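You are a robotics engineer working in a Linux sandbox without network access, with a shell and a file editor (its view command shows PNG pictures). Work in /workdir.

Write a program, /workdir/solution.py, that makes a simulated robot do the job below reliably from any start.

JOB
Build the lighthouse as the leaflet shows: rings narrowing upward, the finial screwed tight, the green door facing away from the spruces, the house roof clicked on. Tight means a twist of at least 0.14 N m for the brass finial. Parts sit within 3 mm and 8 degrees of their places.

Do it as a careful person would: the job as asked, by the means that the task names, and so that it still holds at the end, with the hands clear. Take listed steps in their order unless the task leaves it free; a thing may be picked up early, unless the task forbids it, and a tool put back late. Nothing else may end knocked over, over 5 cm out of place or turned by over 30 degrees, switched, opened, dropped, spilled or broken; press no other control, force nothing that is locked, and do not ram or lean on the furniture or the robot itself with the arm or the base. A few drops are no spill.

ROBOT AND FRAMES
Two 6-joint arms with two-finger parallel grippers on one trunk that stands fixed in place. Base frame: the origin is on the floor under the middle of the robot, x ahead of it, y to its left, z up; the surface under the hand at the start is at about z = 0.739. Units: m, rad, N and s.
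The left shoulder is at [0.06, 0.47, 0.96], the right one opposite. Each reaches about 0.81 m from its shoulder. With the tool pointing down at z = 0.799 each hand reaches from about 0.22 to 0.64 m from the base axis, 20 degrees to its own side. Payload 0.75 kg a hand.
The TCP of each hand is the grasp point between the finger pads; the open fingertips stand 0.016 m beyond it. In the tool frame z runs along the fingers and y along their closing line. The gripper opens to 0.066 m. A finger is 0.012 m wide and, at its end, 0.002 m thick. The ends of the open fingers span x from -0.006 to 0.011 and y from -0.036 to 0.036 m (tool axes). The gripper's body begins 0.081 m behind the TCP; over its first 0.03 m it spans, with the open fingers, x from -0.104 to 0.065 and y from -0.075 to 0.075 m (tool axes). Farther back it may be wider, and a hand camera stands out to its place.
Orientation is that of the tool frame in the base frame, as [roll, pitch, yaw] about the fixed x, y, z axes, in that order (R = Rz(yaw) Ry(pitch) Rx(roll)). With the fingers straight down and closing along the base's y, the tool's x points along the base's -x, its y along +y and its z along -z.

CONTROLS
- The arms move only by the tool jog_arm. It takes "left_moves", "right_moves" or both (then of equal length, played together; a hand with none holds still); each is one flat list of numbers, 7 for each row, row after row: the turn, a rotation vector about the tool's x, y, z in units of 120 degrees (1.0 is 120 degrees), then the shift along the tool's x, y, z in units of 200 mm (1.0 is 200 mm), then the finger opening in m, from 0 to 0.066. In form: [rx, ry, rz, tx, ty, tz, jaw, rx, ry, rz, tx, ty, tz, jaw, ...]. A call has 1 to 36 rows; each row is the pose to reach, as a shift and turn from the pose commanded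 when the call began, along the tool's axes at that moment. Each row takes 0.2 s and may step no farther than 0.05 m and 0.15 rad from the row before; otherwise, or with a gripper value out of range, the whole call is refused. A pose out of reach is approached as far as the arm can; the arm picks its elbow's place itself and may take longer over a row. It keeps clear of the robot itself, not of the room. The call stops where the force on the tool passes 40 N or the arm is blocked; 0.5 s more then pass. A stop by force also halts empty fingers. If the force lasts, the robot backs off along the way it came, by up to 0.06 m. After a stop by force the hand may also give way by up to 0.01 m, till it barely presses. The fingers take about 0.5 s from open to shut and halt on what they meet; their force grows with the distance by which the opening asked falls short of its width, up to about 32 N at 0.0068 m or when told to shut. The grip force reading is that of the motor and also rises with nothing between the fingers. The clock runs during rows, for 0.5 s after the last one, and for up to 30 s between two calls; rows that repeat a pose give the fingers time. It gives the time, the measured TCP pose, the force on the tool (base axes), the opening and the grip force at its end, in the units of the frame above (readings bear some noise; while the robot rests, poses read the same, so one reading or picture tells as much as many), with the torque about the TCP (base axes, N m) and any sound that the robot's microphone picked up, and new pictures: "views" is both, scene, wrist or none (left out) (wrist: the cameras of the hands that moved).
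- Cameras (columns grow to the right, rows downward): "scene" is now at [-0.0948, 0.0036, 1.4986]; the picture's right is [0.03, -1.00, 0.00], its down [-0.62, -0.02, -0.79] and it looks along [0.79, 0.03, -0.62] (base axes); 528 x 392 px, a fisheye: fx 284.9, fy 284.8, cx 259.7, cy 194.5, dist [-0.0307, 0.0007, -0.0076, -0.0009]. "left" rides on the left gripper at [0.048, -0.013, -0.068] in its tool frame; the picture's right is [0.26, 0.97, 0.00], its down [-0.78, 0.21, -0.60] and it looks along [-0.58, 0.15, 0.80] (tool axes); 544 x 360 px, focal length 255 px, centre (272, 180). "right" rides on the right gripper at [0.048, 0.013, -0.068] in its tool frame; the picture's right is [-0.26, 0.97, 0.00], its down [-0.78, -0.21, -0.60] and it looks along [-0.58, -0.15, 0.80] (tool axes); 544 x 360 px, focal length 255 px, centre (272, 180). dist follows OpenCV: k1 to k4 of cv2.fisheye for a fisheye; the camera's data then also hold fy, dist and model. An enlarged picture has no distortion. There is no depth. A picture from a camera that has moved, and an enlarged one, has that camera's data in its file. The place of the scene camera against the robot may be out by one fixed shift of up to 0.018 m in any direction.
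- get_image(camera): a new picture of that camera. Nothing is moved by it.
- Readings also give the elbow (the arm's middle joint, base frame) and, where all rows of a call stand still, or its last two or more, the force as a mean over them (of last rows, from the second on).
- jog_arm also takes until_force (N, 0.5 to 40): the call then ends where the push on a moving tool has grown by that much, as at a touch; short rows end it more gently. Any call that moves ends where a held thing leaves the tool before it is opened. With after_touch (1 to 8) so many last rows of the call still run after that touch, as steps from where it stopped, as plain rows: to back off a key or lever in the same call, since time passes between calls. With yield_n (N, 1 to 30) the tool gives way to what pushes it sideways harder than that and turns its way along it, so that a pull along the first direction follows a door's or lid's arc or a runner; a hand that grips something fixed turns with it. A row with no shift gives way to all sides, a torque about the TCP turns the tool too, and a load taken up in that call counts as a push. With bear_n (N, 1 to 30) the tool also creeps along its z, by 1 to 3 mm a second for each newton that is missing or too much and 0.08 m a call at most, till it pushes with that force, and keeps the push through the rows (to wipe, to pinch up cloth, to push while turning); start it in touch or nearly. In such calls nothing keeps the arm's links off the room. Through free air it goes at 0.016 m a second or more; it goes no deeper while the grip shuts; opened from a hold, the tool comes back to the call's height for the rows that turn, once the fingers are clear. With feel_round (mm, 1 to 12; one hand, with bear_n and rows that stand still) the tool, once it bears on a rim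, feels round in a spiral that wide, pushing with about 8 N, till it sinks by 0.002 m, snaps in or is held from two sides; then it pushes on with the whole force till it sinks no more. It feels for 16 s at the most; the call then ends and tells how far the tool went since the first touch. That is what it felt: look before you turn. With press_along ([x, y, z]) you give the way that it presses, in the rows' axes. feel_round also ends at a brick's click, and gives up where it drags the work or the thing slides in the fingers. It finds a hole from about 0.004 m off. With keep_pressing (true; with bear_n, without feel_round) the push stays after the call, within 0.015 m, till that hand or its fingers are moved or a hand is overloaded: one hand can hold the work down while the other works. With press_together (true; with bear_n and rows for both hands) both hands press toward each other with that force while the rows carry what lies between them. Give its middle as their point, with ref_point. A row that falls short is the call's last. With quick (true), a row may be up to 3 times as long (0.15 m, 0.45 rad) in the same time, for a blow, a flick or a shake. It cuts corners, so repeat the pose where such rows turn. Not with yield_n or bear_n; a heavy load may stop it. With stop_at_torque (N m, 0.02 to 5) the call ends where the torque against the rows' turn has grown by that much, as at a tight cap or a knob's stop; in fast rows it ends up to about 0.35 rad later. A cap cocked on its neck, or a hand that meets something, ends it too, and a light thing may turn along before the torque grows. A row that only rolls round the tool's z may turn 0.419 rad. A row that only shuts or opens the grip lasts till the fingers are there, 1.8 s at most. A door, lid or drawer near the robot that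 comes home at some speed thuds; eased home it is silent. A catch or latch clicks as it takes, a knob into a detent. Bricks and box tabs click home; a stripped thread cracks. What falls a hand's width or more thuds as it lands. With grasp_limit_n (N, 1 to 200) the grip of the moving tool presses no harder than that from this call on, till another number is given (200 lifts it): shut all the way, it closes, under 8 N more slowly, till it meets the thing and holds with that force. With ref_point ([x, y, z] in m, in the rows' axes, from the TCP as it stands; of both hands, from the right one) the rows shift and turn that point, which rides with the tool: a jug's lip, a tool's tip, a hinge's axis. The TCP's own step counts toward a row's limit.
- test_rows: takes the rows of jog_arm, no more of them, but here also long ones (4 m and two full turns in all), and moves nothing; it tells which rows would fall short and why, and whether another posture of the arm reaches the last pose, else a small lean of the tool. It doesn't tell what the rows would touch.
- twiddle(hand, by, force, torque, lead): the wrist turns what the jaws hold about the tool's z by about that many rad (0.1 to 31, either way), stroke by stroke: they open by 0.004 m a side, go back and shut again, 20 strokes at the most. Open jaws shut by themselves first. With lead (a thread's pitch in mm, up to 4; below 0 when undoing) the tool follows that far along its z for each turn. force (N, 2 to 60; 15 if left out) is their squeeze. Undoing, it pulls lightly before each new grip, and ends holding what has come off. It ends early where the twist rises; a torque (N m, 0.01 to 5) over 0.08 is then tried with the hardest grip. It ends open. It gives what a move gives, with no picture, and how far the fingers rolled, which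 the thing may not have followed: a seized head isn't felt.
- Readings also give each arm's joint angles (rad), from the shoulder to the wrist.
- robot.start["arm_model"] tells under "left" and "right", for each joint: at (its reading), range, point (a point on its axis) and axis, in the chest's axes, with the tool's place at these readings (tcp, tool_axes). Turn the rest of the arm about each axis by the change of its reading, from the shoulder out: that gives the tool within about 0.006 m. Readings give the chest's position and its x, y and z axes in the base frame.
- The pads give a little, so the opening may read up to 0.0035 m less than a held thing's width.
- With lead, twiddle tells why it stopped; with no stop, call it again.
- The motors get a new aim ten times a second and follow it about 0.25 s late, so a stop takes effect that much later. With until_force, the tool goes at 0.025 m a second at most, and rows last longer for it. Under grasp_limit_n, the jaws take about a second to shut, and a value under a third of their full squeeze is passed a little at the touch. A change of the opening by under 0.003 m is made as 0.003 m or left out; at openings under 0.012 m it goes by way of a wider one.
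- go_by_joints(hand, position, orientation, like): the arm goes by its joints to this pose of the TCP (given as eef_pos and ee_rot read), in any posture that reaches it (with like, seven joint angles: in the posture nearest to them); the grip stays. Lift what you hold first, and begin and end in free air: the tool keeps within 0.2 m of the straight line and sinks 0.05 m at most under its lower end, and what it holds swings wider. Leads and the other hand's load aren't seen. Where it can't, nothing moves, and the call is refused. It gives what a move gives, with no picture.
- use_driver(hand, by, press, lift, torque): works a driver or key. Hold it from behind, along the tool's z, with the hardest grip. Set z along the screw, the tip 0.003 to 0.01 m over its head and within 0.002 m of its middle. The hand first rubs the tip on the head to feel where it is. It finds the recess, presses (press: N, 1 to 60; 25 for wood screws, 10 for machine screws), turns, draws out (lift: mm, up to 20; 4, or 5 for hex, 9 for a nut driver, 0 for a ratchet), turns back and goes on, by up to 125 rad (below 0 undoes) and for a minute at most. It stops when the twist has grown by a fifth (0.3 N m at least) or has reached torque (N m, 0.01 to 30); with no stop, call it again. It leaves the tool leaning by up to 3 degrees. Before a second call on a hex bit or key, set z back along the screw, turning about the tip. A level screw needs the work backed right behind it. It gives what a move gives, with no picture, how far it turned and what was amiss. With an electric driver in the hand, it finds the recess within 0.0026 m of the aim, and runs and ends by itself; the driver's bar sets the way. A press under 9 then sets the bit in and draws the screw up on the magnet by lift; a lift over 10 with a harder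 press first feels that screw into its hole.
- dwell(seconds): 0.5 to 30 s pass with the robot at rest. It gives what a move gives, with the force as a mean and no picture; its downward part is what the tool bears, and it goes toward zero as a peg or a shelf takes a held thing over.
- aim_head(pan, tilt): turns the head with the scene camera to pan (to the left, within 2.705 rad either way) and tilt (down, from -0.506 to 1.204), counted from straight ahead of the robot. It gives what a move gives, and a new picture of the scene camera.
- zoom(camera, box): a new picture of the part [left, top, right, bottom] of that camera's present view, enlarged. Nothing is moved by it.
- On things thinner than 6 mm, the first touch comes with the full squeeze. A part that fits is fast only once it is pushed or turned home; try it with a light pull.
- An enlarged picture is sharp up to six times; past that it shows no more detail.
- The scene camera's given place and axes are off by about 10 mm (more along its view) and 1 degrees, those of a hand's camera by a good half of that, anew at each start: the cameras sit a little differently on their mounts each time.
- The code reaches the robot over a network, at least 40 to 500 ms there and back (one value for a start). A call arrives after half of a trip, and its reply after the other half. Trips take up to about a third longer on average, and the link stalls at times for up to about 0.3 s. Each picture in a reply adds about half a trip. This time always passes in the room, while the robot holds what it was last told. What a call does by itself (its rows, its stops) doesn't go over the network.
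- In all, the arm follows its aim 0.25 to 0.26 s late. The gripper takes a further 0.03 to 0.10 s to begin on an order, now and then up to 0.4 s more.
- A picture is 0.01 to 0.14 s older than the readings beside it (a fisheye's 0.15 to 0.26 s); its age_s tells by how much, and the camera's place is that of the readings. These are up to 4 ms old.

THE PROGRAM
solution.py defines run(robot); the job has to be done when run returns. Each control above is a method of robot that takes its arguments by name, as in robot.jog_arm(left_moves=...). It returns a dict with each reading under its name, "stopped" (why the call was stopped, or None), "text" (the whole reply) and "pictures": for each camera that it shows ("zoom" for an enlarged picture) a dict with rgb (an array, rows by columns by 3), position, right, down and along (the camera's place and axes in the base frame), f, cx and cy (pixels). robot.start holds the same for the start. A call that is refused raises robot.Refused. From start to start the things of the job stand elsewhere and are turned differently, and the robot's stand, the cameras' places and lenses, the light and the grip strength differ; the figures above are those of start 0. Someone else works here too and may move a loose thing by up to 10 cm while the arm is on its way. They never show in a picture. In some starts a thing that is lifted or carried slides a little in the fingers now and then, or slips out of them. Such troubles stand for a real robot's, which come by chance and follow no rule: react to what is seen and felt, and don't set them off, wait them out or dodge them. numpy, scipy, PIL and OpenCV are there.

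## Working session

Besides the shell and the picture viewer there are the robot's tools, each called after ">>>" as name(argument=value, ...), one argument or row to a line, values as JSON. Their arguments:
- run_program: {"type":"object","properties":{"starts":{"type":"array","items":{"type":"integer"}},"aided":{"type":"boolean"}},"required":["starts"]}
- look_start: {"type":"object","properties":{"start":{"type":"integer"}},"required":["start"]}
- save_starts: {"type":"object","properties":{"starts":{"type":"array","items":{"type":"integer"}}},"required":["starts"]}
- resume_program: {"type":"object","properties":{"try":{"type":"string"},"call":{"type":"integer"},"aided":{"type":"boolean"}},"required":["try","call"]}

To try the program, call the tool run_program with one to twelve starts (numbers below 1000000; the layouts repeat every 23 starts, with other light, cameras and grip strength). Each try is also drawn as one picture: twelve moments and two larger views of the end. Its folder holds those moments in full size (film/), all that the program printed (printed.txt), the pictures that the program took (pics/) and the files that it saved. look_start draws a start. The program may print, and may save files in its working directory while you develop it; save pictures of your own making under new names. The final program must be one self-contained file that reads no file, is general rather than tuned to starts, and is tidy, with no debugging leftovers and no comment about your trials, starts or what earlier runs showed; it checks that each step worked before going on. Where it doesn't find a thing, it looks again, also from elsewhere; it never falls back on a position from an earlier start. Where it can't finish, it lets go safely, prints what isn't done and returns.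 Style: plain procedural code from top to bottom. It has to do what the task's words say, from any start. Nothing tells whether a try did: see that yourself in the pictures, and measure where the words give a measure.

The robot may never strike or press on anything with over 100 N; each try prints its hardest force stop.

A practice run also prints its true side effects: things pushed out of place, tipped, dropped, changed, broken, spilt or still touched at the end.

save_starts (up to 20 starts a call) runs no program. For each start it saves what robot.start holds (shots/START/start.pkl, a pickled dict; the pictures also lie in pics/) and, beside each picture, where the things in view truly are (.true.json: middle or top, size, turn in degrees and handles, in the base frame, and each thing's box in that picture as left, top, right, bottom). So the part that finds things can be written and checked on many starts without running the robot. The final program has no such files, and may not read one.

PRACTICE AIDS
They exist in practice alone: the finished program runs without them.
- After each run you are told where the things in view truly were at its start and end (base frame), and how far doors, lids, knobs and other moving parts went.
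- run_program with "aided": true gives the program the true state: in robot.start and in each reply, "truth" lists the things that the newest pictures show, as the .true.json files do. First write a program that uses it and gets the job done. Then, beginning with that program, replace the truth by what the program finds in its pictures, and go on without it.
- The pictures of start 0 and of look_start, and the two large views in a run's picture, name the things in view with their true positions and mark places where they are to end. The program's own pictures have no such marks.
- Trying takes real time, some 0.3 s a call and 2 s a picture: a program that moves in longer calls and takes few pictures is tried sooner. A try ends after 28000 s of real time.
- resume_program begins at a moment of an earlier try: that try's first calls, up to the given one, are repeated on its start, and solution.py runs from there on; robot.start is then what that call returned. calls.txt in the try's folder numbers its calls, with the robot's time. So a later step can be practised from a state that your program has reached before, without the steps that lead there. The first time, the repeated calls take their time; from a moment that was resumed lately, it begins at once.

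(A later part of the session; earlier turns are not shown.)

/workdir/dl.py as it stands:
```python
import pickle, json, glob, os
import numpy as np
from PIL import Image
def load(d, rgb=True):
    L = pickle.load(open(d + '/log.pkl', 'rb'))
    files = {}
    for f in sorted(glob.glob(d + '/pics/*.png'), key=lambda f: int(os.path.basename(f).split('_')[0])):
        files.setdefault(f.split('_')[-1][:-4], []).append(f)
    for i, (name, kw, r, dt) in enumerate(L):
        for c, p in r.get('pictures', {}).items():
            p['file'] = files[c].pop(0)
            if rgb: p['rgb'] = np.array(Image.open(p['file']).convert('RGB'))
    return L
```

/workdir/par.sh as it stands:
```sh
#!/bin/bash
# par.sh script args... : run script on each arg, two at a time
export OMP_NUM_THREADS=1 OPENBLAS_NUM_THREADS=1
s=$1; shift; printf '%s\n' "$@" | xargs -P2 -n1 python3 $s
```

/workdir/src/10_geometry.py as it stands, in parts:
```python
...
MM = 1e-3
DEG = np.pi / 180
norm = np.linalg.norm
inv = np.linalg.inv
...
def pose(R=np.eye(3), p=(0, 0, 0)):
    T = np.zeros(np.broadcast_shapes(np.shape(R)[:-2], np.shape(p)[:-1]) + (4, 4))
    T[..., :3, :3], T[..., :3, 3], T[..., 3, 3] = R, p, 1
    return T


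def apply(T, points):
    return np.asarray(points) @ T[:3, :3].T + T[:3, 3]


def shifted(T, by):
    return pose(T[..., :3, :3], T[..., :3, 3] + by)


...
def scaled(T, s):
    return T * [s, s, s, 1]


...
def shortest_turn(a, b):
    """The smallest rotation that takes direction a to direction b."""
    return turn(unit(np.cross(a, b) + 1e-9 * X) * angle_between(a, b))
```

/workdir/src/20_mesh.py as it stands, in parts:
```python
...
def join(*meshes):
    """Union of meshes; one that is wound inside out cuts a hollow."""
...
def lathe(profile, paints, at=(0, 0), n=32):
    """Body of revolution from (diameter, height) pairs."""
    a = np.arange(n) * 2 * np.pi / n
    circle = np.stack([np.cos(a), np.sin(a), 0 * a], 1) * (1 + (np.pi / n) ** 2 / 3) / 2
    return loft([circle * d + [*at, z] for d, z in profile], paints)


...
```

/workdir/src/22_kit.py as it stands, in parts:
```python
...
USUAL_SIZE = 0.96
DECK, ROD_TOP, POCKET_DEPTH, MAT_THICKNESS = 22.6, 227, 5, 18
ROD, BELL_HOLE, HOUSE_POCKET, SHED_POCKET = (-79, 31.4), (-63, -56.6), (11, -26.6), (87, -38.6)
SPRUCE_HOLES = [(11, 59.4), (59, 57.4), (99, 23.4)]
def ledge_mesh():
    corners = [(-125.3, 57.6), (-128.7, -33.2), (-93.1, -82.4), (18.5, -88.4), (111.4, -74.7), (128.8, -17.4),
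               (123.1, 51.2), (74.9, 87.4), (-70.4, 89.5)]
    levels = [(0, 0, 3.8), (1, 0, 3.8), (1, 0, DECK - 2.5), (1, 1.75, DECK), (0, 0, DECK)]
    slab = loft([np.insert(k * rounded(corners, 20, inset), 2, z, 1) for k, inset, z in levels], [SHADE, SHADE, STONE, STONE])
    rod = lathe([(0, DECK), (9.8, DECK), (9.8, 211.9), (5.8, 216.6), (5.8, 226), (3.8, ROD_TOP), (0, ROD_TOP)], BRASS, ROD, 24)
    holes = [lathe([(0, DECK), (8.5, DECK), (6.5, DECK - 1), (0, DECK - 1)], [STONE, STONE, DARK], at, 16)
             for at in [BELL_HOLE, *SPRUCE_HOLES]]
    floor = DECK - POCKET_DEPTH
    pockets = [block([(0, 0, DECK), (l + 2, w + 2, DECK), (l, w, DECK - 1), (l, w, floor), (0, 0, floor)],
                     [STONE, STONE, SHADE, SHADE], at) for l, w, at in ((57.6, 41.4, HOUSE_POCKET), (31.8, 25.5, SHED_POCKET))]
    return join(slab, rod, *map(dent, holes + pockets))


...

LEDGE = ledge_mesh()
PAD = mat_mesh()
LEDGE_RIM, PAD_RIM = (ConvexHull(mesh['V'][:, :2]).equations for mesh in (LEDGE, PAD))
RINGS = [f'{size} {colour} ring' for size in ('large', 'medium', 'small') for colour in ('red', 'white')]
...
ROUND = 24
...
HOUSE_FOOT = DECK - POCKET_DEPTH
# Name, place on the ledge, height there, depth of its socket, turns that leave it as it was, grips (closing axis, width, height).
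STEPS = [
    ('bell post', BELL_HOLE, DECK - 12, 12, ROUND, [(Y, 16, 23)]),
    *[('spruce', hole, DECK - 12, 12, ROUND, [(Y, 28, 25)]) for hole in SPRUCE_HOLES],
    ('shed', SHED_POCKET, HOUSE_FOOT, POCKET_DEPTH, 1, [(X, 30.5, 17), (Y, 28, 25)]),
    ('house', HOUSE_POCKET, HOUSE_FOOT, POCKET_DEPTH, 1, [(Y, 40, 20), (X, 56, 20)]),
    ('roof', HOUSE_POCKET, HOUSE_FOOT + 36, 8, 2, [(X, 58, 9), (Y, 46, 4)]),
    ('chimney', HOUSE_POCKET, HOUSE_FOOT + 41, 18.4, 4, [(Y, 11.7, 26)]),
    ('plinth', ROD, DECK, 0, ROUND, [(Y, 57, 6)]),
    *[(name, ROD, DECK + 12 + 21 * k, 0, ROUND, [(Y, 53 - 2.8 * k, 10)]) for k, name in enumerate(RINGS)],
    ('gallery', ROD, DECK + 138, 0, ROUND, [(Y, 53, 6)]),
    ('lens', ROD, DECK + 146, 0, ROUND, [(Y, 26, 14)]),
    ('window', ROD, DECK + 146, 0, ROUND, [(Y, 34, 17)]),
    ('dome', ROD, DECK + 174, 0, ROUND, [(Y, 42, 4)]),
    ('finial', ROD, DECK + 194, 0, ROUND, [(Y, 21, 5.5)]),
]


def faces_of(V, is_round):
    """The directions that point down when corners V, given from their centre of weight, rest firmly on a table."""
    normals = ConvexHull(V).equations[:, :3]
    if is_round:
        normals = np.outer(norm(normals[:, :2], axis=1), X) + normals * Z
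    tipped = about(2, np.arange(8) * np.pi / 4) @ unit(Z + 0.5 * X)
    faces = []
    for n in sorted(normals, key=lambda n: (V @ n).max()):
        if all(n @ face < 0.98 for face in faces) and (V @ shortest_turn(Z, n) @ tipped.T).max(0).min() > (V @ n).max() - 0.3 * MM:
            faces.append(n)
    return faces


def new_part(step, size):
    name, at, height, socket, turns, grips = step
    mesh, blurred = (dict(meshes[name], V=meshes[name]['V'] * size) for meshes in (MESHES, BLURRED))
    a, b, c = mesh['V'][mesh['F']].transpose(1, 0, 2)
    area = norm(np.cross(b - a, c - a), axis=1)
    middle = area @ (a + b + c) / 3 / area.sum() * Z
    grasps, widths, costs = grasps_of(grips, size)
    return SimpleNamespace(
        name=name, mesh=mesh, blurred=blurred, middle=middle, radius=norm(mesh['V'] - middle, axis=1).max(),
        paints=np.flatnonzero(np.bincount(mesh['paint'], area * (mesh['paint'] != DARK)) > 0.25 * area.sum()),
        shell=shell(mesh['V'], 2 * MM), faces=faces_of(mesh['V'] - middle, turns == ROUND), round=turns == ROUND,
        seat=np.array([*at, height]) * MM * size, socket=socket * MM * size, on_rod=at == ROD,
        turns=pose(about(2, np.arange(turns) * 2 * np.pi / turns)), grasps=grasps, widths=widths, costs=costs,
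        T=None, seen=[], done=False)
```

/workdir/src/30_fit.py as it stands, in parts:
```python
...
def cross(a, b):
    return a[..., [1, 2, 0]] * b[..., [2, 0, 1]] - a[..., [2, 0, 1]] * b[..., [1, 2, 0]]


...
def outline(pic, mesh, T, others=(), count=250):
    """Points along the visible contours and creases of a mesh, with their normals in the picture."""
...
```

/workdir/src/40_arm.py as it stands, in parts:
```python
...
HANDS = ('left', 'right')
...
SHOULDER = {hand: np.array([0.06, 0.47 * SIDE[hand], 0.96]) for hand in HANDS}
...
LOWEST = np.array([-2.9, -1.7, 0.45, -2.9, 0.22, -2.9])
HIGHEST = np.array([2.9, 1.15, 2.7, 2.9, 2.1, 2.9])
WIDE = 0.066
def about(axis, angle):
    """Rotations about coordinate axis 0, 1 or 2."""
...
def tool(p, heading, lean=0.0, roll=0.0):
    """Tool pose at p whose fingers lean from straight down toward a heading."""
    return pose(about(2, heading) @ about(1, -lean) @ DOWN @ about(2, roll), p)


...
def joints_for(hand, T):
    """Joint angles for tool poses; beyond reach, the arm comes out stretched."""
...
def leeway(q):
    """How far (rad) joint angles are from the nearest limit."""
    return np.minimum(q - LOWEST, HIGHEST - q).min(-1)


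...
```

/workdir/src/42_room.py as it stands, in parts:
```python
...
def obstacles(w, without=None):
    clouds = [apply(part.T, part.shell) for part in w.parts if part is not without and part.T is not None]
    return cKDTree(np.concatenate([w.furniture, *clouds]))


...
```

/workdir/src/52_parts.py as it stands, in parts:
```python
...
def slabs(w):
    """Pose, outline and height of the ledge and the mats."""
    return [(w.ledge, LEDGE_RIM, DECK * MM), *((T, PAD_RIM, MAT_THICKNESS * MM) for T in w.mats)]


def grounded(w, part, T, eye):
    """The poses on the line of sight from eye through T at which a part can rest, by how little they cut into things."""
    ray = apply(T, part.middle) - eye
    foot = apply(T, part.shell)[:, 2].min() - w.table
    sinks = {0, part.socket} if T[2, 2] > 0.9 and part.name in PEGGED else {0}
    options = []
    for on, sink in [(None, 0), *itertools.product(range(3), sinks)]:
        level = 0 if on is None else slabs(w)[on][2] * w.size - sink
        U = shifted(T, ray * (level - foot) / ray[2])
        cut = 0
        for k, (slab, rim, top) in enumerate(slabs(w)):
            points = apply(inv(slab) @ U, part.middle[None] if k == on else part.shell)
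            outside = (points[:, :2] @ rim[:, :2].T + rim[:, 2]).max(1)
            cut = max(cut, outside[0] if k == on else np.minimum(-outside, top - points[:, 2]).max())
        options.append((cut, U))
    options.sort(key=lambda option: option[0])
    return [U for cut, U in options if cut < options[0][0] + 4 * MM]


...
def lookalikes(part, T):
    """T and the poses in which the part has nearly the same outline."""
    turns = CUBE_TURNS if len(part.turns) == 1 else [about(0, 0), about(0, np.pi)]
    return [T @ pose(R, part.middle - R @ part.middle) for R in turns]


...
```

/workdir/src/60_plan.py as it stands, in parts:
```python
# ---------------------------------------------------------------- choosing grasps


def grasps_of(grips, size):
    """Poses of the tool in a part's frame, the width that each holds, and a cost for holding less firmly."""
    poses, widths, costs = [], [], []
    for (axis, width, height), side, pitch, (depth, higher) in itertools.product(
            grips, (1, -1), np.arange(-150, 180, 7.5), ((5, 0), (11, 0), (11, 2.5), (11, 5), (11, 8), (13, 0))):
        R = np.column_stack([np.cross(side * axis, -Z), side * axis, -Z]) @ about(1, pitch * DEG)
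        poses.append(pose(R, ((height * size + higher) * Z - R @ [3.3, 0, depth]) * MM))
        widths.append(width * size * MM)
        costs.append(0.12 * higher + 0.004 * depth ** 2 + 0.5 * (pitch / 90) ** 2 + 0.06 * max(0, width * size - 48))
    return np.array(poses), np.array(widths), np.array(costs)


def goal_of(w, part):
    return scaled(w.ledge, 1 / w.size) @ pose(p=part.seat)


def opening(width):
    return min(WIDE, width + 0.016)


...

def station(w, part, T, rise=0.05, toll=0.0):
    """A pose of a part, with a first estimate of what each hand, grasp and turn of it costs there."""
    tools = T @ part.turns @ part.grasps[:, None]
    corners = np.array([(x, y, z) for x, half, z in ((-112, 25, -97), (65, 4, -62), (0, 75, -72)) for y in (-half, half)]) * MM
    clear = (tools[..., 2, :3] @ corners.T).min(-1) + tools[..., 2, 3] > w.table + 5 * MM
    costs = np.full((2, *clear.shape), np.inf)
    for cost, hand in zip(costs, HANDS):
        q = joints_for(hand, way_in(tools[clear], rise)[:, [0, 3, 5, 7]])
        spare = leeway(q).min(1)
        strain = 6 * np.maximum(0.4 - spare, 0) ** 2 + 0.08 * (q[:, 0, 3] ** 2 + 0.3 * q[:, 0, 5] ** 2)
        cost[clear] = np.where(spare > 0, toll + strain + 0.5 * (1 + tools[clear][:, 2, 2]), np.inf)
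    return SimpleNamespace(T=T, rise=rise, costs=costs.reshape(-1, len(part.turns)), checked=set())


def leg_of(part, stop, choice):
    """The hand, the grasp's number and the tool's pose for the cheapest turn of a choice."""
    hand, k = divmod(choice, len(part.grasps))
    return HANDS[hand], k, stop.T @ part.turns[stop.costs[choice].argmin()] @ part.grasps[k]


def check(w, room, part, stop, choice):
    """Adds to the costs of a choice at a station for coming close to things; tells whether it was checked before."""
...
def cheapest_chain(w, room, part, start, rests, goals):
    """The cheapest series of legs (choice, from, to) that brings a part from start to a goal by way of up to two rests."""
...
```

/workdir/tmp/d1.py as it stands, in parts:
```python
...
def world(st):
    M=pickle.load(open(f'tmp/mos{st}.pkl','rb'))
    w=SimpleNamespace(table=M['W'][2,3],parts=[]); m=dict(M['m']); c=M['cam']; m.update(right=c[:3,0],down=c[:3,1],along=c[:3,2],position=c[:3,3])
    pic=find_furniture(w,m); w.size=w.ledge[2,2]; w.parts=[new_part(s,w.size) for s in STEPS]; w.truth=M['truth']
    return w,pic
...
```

```bash
cd /workdir && python3 - <<'E'
s=open('src/60_plan.py').read()
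s=s.replace("return min(WIDE, width + 0.016)","return min(WIDE, width + 0.012)")
s+='''def free_spots(w, part):
    """Points on the table and near the edges of the mats where a part can be set down with room round it."""
    grid = np.stack(np.meshgrid(np.arange(0.29, 0.6, 0.01), np.arange(-0.5, 0.5, 0.01), w.table), -1).reshape(-1, 3)
    things = [apply(other.T, other.shell) for other in w.parts if other is not part and other.T is not None]
    room = cKDTree(np.concatenate([w.leaflet, *things])[:, :2]).query(grid[:, :2])[0]
    for k, (T, rim, top) in enumerate(slabs(w)):
        beyond = outside(rim, apply(inv(T), grid))
        on_mat = (beyond < -0.6 * part.radius - 0.012) & (k > 0)
        room = np.where(on_mat, room, np.minimum(room, beyond))
        grid[on_mat, 2] += top * w.size
    crowding = 4 * np.maximum(part.radius + 0.045 - room, 0) + (room < part.radius + 0.012)
    wishes = [(0.33, 0), (0.36, 0.25), (0.36, -0.25), *(apply(T, -0.1 * X)[:2] for T in w.mats)]
    return grid[np.unique([np.argmin(norm(grid[:, :2] - wish, axis=1) + crowding) for wish in wishes])]


def rests_for(w, part):
    """Stations at which a part can be set down and taken anew."""
    rests = []
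    for spot, face in itertools.product(free_spots(w, part), part.faces):
        rolls = part.round and abs(face[2]) < 0.9
        for heading in np.arange(0, 360, 30 if rolls or not part.round else 360) * DEG:
            R = about(2, heading) @ shortest_turn(face, -Z)
            T = pose(R, spot - R @ part.middle + Z * ((part.shell - part.middle) @ face).max())
            rests.append(station(w, part, T, toll=1 + 0.5 * rolls))
    return rests


def goals_for(w, part):
    """Stations at a part's place; a part on the rod may be let go above it if the hand has no room."""
    if not part.on_rod:
        return [station(w, part, goal_of(w, part), part.socket + HOVER)]
    top = ROD_TOP * MM * w.size - part.seat[2]
    return [station(w, part, shifted(goal_of(w, part), up * Z), top + HOVER - up, 40 * up)
            for up in (0, 0.01, 0.025, 0.045, 0.07, 0.1) if up == 0 or up < top - 0.02]


def plan(w, part):
    """The first leg of the best way to bring a part to its place."""
    room, start, goals = obstacles(w, part), station(w, part, part.T), goals_for(w, part)
    cost, chain = cheapest_chain(w, room, part, start, [], goals)
    if cost > 6:
        cost, chain = cheapest_chain(w, room, part, start, rests_for(w, part), goals)
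    return cost, chain


'''
s=s.replace("# ---------------------------------------------------------------- choosing grasps\n\n","# ---------------------------------------------------------------- choosing grasps\n\nHOVER = 0.018\n\n")
open('src/60_plan.py','w').write(s)
s=open('src/52_parts.py').read()
s=s.replace('''def grounded(''','''def outside(rim, points):
    """How far points lie outside an outline."""
    return (points[:, :2] @ rim[:, :2].T + rim[:, 2]).max(1)


def grounded(''')
s=s.replace("""            outside = (points[:, :2] @ rim[:, :2].T + rim[:, 2]).max(1)
            cut = max(cut, outside[0] if k == on else np.minimum(-outside, top""","""            beyond = outside(rim, points)
            cut = max(cut, beyond[0] if k == on else np.minimum(-beyond, top""")
open('src/52_parts.py','w').write(s)
E
cat > tmp/p2.py <<'E'
exec(open('tmp/d1.py').read().split("if __name__")[0])
st=int(sys.argv[1]); w,pic=world(st); Ts=pickle.load(open(f'tmp/det{st}.pkl','rb'))
for p,T in zip(w.parts,Ts): p.T=T
if w.parts[15].T[2,2]<0: w.parts[15].T=grounded(w,w.parts[15],lookalikes(w.parts[15],w.parts[15].T)[1],pic['camera'][:3,3])[0]
out=[]; t0=time.time()
for p in w.parts:
    t=time.time(); c,ch=plan(w,p); d=''
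    for choice,a,b in ch:
        h,k,A=leg_of(p,a,choice); B=leg_of(p,b,choice)[2]; d+=f' {h[0]}{np.arccos(-A[2,2])/DEG:.0f}>{np.arccos(-B[2,2])/DEG:.0f}'
    up=(b.T-goal_of(w,p))[2,3] if ch else 0
    if c>4 or len(ch)>1 or up>0: out.append(f'{p.name}(t{np.arccos(min(1,p.T[2,2]))/DEG:.0f}) c{c:.1f}{d}'+(f' up{up*1e3:.0f}' if up else '')+f' {time.time()-t:.0f}s')
    p.T=goal_of(w,p)
print(st,f'{time.time()-t0:.0f}s rod',[round(norm((goal_of(w,p)[:3,3]-SHOULDER[h])[:2]),2).item() for h in HANDS],' | '.join(out))
E
./par.sh tmp/p2.py {0..11}
```

```text
1 21s rod [0.71, 0.65] plinth(t0) c3.8 l45>45 up10 1s | lens(t0) c1.4 r30>30 up10 1s | window(t0) c1.3 r37>38 up10 1s
0 32s rod [0.6, 0.63] plinth(t32) c2.0 l17>45 up10 2s | lens(t0) c1.6 r30>30 up10 2s | window(t0) c1.3 r30>30 up10 1s
3 32s rod [0.61, 0.73] shed(t89) cinf 1s | house(t0) c3.5 r23>23 r30>30 1s | lens(t0) c2.3 r52>52 up10 0s | window(t0) c1.9 r53>52 up10 0s
2 50s rod [0.56, 0.71] shed(t144) c5.4 r46>12 r40>45 1s | chimney(t90) c4.4 r0>90 1s | lens(t0) c2.2 r45>45 up10 0s | window(t0) c1.7 r53>52 up10 1s
4 46s rod [0.54, 0.74] spruce(t0) c7.3 r45>55 l40>60 1s | spruce(t0) cinf 2s | spruce(t53) c9.4 r46>3 l55>45 1s | lens(t0) c2.2 r52>52 up10 0s | window(t0) c2.4 r53>52 up10 0s
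5 47s rod [0.56, 0.6] shed(t86) c5.3 r33>52 r38>38 1s | plinth(t23) c2.1 l23>45 up10 3s | lens(t0) c1.2 r23>23 up10 3s | window(t0) c1.1 r22>23 up10 3s
6 22s rod [0.7, 0.56] shed(t0) c3.3 r8>8 l23>23 1s | plinth(t0) c3.9 l45>45 up10 1s | small red ring(t94) c4.5 l19>105 up10 0s | lens(t0) c1.1 r15>15 up10 3s | window(t0) c1.1 r15>15 up10 3s
7 33s rod [0.61, 0.7] lens(t0) c1.7 r45>45 up10 1s | window(t0) c1.6 r45>45 up10 1s
8 20s rod [0.72, 0.63] shed(t144) c6.1 r46>12 r55>30 1s | lens(t0) c1.4 r30>30 up10 2s | window(t0) c1.3 r30>30 up10 1s
10 23s rod [0.69, 0.66] bell post(t0) cinf 1s | spruce(t0) c7.3 r45>55 l48>52 1s | spruce(t100) c8.4 r35>35 l40>60 1s | shed(t89) c5.3 r36>52 l30>30 1s | house(t0) c5.9 r8>8 l38>38 1s | roof(t0) c5.9 r15>15 l45>45 2s | plinth(t23) c2.6 l22>45 up10 1s | lens(t0) c1.5 r37>38 up10 2s | window(t0) c1.4 r38>38 up10 2s
9 27s rod [0.63, 0.73] spruce(t75) cinf 1s | shed(t89) c3.7 r44>45 r15>15 1s | house(t90) c5.3 r45>45 r30>30 1s | lens(t0) c2.3 r52>52 up10 0s | window(t0) c1.8 r53>52 up10 0s
11 48s rod [0.6, 0.56] lens(t0) c1.1 r15>15 up10 2s | window(t0) c1.0 r15>15 up10 2s
```

```bash
cd /workdir && cat > tmp/p3.py <<'E'
exec(open('tmp/d1.py').read().split("if __name__")[0])
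def feas(w,room,p,s):
    n0=np.isfinite(s.costs.min(1)).sum()
    for c in np.flatnonzero(np.isfinite(s.costs.min(1))): check(w,room,p,s,c)
    ok=np.isfinite(s.costs.min(1)).reshape(2,-1); pit=np.round(np.arctan2(p.grasps[:,2,0],-p.grasps[:,2,2])/DEG).astype(int)
    return n0,[sorted(set(pit[o].tolist())) for o in ok],'at',s.T[:3,3],'dist',[round(norm((s.T[:3,3]-SHOULDER[h])[:2]),2).item() for h in HANDS]
for a in sys.argv[1:]:
    st,k=map(int,a.split(':')); w,pic=world(st); Ts=pickle.load(open(f'tmp/det{st}.pkl','rb'))
    for i,(p,T) in enumerate(zip(w.parts,Ts)): p.T=T if i>=k else goal_of(w,p)
    p=w.parts[k]; room=obstacles(w,p); print(a,p.name,p.T[:3,2],p.T[:3,0]); print('  start',*feas(w,room,p,station(w,p,p.T))); print('  goal',*feas(w,room,p,goals_for(w,p)[0]))
E
python3 tmp/p3.py 3:4 4:1 4:2 10:0 9:3
```

```text
3:4 shed [ 0.26 -0.96  0.02] [ 0.01 -0.02 -1.  ]
  start 0 [[], []] at [ 0.68 -0.43  0.75] dist [1.09, 0.62]
  goal 290 [[-52, -45, -38, 38], [-68, -60, -52, -45, -38, -30, -23, -15, -7, 0, 7, 15, 23, 30, 38, 45, 52]] at [ 0.46 -0.08  0.76] dist [0.68, 0.56]
4:1 spruce [0. 0. 1.] [ 1.    0.06 -0.  ]
  start 138 [[], [-60, -52, -45, -38, -30, -23, 15, 23, 30, 38, 45]] at [ 0.64 -0.18  0.75] dist [0.87, 0.65]
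  goal 160 [[-60, -52, -45, -38, -30, -23, -15, 15, 23, 30, 38, 45], []] at [0.57 0.1  0.76] dist [0.63, 0.77]
4:2 spruce [0. 0. 1.] [ 1.    0.09 -0.  ]
  start 128 [[], [-60, -52, -45, -38, -30, -23, 23, 30, 38, 45, 52]] at [ 0.66 -0.21  0.75] dist [0.91, 0.65]
  goal 130 [[-38, -30, 23, 30, 38], []] at [0.6  0.08 0.76] dist [0.67, 0.77]
10:0 bell post [ 0. -0.  1.] [ 1.   -0.01 -0.  ]
  start 178 [[], [-60, -52, -45, -38, -30, -23, -15, -7, 0, 7, 15, 23, 30, 38, 45]] at [ 0.63 -0.35  0.74] dist [0.99, 0.58]
  goal 8 [[], []] at [ 0.63 -0.01  0.75] dist [0.74, 0.73]
9:3 spruce [-0.96 -0.11  0.26] [-0.24 -0.21 -0.95]
  start 4 [[], []] at [ 0.76 -0.2   0.75] dist [0.97, 0.75]
  goal 184 [[], [-60, -52, -45, -38, -30, -23, -15, -7, 7, 15, 23, 30, 38, 45, 52]] at [ 0.56 -0.1   0.75] dist [0.76, 0.62]
```

```bash
cd /workdir && cat > tmp/p4.py <<'E'
exec(open('dev.py').read())
for z in (.75,.77,.80,.96):
  print(z,end=': ')
  for L in (0,15,30,38,45,52,60,68,75):
    r=np.arange(.3,.85,.002); q=joints_for('right',tool(np.stack([.06+r,-.47+0*r,z+0*r],1),0,L*DEG)); ok=leeway(q)>0; print(L,round(r[ok].max(),3) if ok.any() else None,round(q[ok][-1][4],2) if ok.any() else '',end=' | ')
  print()
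S=pickle.load(open('shots/0/start.pkl','rb')); print([(j['range']) for j in S['arm_model']['right']['joints']] if 'joints' in S['arm_model']['right'] else S['arm_model']['right'])
E
python3 tmp/p4.py
```

```text
0.75: 0 0.586 1.29 | 15 0.636 1.01 | 30 0.678 0.68 | 38 0.694 0.48 | 45 0.706 0.31 | 52 None  | 60 None  | 68 None  | 75 None  | 
0.77: 0 0.592 1.37 | 15 0.642 1.08 | 30 0.684 0.75 | 38 0.702 0.56 | 45 0.714 0.38 | 52 None  | 60 None  | 68 None  | 75 None  | 
0.8: 0 0.596 1.47 | 15 0.646 1.17 | 30 0.692 0.86 | 38 0.712 0.66 | 45 0.726 0.49 | 52 0.736 0.3 | 60 None  | 68 None  | 75 None  | 
0.96: 0 0.566 1.77 | 15 0.62 1.5 | 30 0.674 1.19 | 38 0.702 1.03 | 45 0.724 0.88 | 52 0.744 0.72 | 60 0.764 0.54 | 68 0.78 0.36 | 75 None  | 
{'at': [0.70791, 0.12758, 0.0, 1.49645, 0.00017, 1.52978, 0.70389], 'range': [[-3.05433, 3.05433], [-1.81514, 1.22173], [0.0, 0.0], [0.03491, 3.10669], [-3.05433, 3.05433], [-1.8326, 2.19911], [-3.05433, 3.05433]], 'point': [[0.06, -0.47, -0.0481], [0.06, -0.47, 0.0], [0.06, -0.47, 0.0], [0.1339, -0.4068, 0.29], [0.2856, -0.2769, 0.2793], [0.3615, -0.212, 0.274], [0.3605, -0.2128, 0.1693]], 'axis': [[0.0, 0.0, 1.0], [-0.6503, 0.7597, 0.0], [0.0, 0.0, 0.0], [-0.6503, 0.7597, 0.0], [0.7586, 0.6493, -0.0533], [-0.6503, 0.7597, 0.0002], [-0.0095, -0.0078, -0.9999]], 'slides': [False, False, False, False, False, False, False], 'tcp': [0.3597, -0.2135, 0.0743], 'tool_axes': [[-1.0, -0.0031, 0.0087], [-0.0032, 1.0, -0.0078], [-0.0087, -0.0078, -0.9999]]}
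```

```bash
cd /workdir && python3 - <<'E'
s=open('src/22_kit.py').read()
i=s.index("# Name, place on the ledge"); j=s.index("def faces_of")
s=s[:i]+'''# Name, place on the ledge, height there, depth of its socket, turns that leave it as it was,
# and grips (closing axis, width, height, reluctance).
STEPS = [
    ('bell post', BELL_HOLE, DECK - 12, 12, ROUND, [(Y, 16, 23, 0), (Y, 18, 45, 3)]),
    *[('spruce', hole, DECK - 12, 12, ROUND, [(Y, 28, 25, 0), (Y, 22.6, 42, 1.5), (Y, 15, 57, 4)]) for hole in SPRUCE_HOLES],
    ('shed', SHED_POCKET, HOUSE_FOOT, POCKET_DEPTH, 1, [(X, 30.5, 17, 0), (Y, 28, 25, 1), (Z, 37, 18.5, 2)]),
    ('house', HOUSE_POCKET, HOUSE_FOOT, POCKET_DEPTH, 1, [(Y, 40, 20, 0), (X, 56, 20, 0), (Z, 36, 18, 2)]),
    ('roof', HOUSE_POCKET, HOUSE_FOOT + 36, 8, 2, [(X, 58, 9, 0), (Y, 46, 4, 1)]),
    ('chimney', HOUSE_POCKET, HOUSE_FOOT + 41, 18.4, 4, [(Y, 11.7, 26, 0), (Y, 11.7, 14, 1)]),
    ('plinth', ROD, DECK, 0, ROUND, [(Y, 57, 6, 0)]),
    *[(name, ROD, DECK + 12 + 21 * k, 0, ROUND, [(Y, 53 - 2.8 * k, 10, 0)]) for k, name in enumerate(RINGS)],
    ('gallery', ROD, DECK + 138, 0, ROUND, [(Y, 53, 6, 0)]),
    ('lens', ROD, DECK + 146, 0, ROUND, [(Y, 26, 14, 0), (Z, 24, 12, 2)]),
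    ('window', ROD, DECK + 146, 24, ROUND, [(Y, 34, 17, 0)]),
    ('dome', ROD, DECK + 174, 0, ROUND, [(Y, 42, 4, 0)]),
    ('finial', ROD, DECK + 194, 10, ROUND, [(Y, 21, 5.5, 0), (Y, 12.4, 18, 3)]),
]


'''+s[j:]
s=s.replace("socket=socket * MM * size","socket=(socket or ROD_STEP - height) * MM * size")
s=s.replace("DECK, ROD_TOP, POCKET_DEPTH, MAT_THICKNESS = 22.6, 227, 5, 18","DECK, ROD_STEP, ROD_TOP, POCKET_DEPTH, MAT_THICKNESS = 22.6, 216.6, 227, 5, 18")
s=s.replace("""    rod = lathe([(0, DECK), (9.8, DECK), (9.8, 211.9), (5.8, 216.6), (5.8, 226), (3.8, ROD_TOP), (0, ROD_TOP)], BRASS, ROD, 24)
""","").replace("join(slab, rod, *map","join(slab, MAST, *map")
s=s.replace("LEDGE = ledge_mesh()\n","MAST = lathe([(0, DECK), (9.8, DECK), (9.8, 211.9), (5.8, ROD_STEP), (5.8, 226), (3.8, ROD_TOP), (0, ROD_TOP)], BRASS, ROD, 24)\nLEDGE = ledge_mesh()\n")
s=s.replace("T=None, seen=[], done=False)","T=None, seen=[], base=None, done=False)")
s+='''def new_kit(size):
    parts = [new_part(step, size) for step in STEPS]
    for below, part in zip(parts, parts[1:]):
        if (below.seat[:2] == part.seat[:2]).all():
            part.base = below
    return parts


'''
open('src/22_kit.py','w').write(s)

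s=open('src/60_plan.py').read()
s=s.replace("for (axis, width, height), side, pitch,","for (axis, width, height, reluctance), side, pitch,")
s=s.replace("""        R = np.column_stack([np.cross(side * axis, -Z), side * axis, -Z]) @ about(1, pitch * DEG)
        poses.append(pose(R, ((height * size + higher) * Z - R @ [3.3, 0, depth]) * MM))""","""        up = X if axis[2] else Z
        R = np.column_stack([np.cross(side * axis, -up), side * axis, -up]) @ about(1, pitch * DEG)
        poses.append(pose(R, (height * size * Z + higher * up - R @ [3.3, 0, depth]) * MM))""")
s=s.replace("costs.append(0.12 * higher +","costs.append(reluctance + 0.12 * higher +")
s=s.replace('''    return scaled(w.ledge, 1 / w.size) @ pose(p=part.seat)
''','''    """A part's place: on the ledge, or on the house as this really stands."""
    if part.base and part.base.done and not part.on_rod:
        T = part.base.T
        return pose(shortest_turn(T[:3, 2], Z) @ T[:3, :3], apply(T, part.seat - part.base.seat))
    return scaled(w.ledge, 1 / w.size) @ pose(p=part.seat)


def entry(w, part):
    """How far above its place a part comes clear of its socket or the rod."""
    return ROD_TOP * MM * w.size - part.seat[2] if part.on_rod else part.socket
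''')
s=s.replace("def station(w, part, T, rise=0.05, toll=0.0):","def station(w, part, T, rise=0.04, toll=0.0, seat=None):").replace("SimpleNamespace(T=T, rise=rise,","SimpleNamespace(T=T, rise=rise, seat=seat,")
s=s.replace('''    """Stations at which a part can be set down and taken anew."""
    rests = []
''','''    """Stations at which a part can be set down and taken anew; a peg may stand in another's hole meanwhile."""
    rests = [station(w, part, goal_of(w, other), toll=2, seat=other) for other in w.parts
             if other is not part and not other.done and other.seat[2] == part.seat[2] and part.round and not part.on_rod]
''')
i=s.index("    if not part.on_rod:\n        return [station"); j=s.index("def plan(")
s=s[:i]+'''    return [station(w, part, shifted(goal_of(w, part), up * Z), entry(w, part) + HOVER - up, 50 * up, part)
            for up in (0, 0.01, 0.025, 0.045, 0.07, 0.1) if up == 0 or up < part.socket - 0.01]


'''+s[j:]
open('src/60_plan.py','w').write(s)
s=open('src/40_arm.py').read()
s=s.replace("HIGHEST = np.array([2.9, 1.15,","HIGHEST = np.array([2.9, 1.2,")
open('src/40_arm.py','w').write(s)
E
sed -i 's/w.parts=\[new_part(s,w.size) for s in STEPS\]/w.parts=new_kit(w.size)/' tmp/d1.py
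cat >> src/60_plan.py <<'E'
def hardest_first(w, group):
    """Parts whose order is free, sorted by what each would cost if it came last."""
    costs = []
    for part in group:
        later = SimpleNamespace(**vars(w))
        later.parts = [SimpleNamespace(**{**vars(other), 'T': goal_of(w, other), 'done': True})
                       if other is not part and k < len(group) else other for k, other in enumerate(w.parts)]
        cost = 0 if part.T is None else plan(later, part)[0]
        costs.append(min(cost, 50) + 10 * norm(goal_of(w, part)[:3, 3] - SHOULDER['right']))
    return [group[k] for k in np.argsort(costs)[::-1]]


E
python3 - <<'E'
s=open('/workdir/tmp/p2.py').read()
s=s.replace("for p in w.parts:\n    t=","w.parts[:6]=hardest_first(w,w.parts[:6]); out.append(''.join(p.name[:2] for p in w.parts[:6]))\nfor p in w.parts:\n    t=").replace("p.T=goal_of(w,p)\n","p.T=goal_of(w,p); p.done=True\n").replace("or up>0:","or up>.011:").replace("d+=f' {h[0]}","d+=f' g{k//528}{h[0]}").replace("/DEG:.0f}'\n","/DEG:.0f}'+'H'*(b.seat is not None and b.seat is not p)\n")
open('/workdir/tmp/p2.py','w').write(s)
E
./par.sh tmp/p2.py {0..11}
```

```text
1 27s rod [0.71, 0.65] beshhospspsp
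0 42s rod [0.6, 0.63] spspsphobesh
3 46s rod [0.61, 0.73] shhospbespsp | shed(t89) c9.0 g2r53>38 g0r40>45 2s | house(t0) c3.4 g0r15>15 g0r30>30 1s
2 62s rod [0.56, 0.71] shspspbehosp | shed(t144) c5.4 g0r46>12 g0r40>45 2s | chimney(t90) c4.4 g0r0>90 1s
5 58s rod [0.56, 0.6] spspshsphobe
4 68s rod [0.54, 0.74] spspsphoshbe | spruce(t0) c6.8 g0r30>30H g0l30>30 3s | spruce(t53) c10.1 g1r45>10 g0l55>45 2s | spruce(t0) c6.3 g0r30>30H g0l15>15 4s
6 33s rod [0.7, 0.56] shhobespspsp | shed(t0) c3.5 g0r8>8 g0l23>23 1s
7 42s rod [0.61, 0.7] spbesphospsh
8 32s rod [0.72, 0.63] shspbesphosp | shed(t144) c5.0 g0r46>12 g0r63>23 1s
9 34s rod [0.63, 0.73] hoshspspbesp | house(t90) c4.9 g1r45>45 g0r30>30 1s | shed(t89) c4.9 g1r44>45 g0r15>15 1s
10 31s rod [0.69, 0.66] spshhospbesp | spruce(t100) c7.9 g0r35>35 g0l48>52 2s | shed(t89) c5.8 g1r44>45 g0l23>23 1s | house(t0) c4.6 g0r8>8 g1l45>45 1s | bell post(t0) c4.3 g0r60>60 1s | roof(t0) c5.6 g0r8>8 g0l45>45 2s
11 53s rod [0.6, 0.56] spspshsphobe
```

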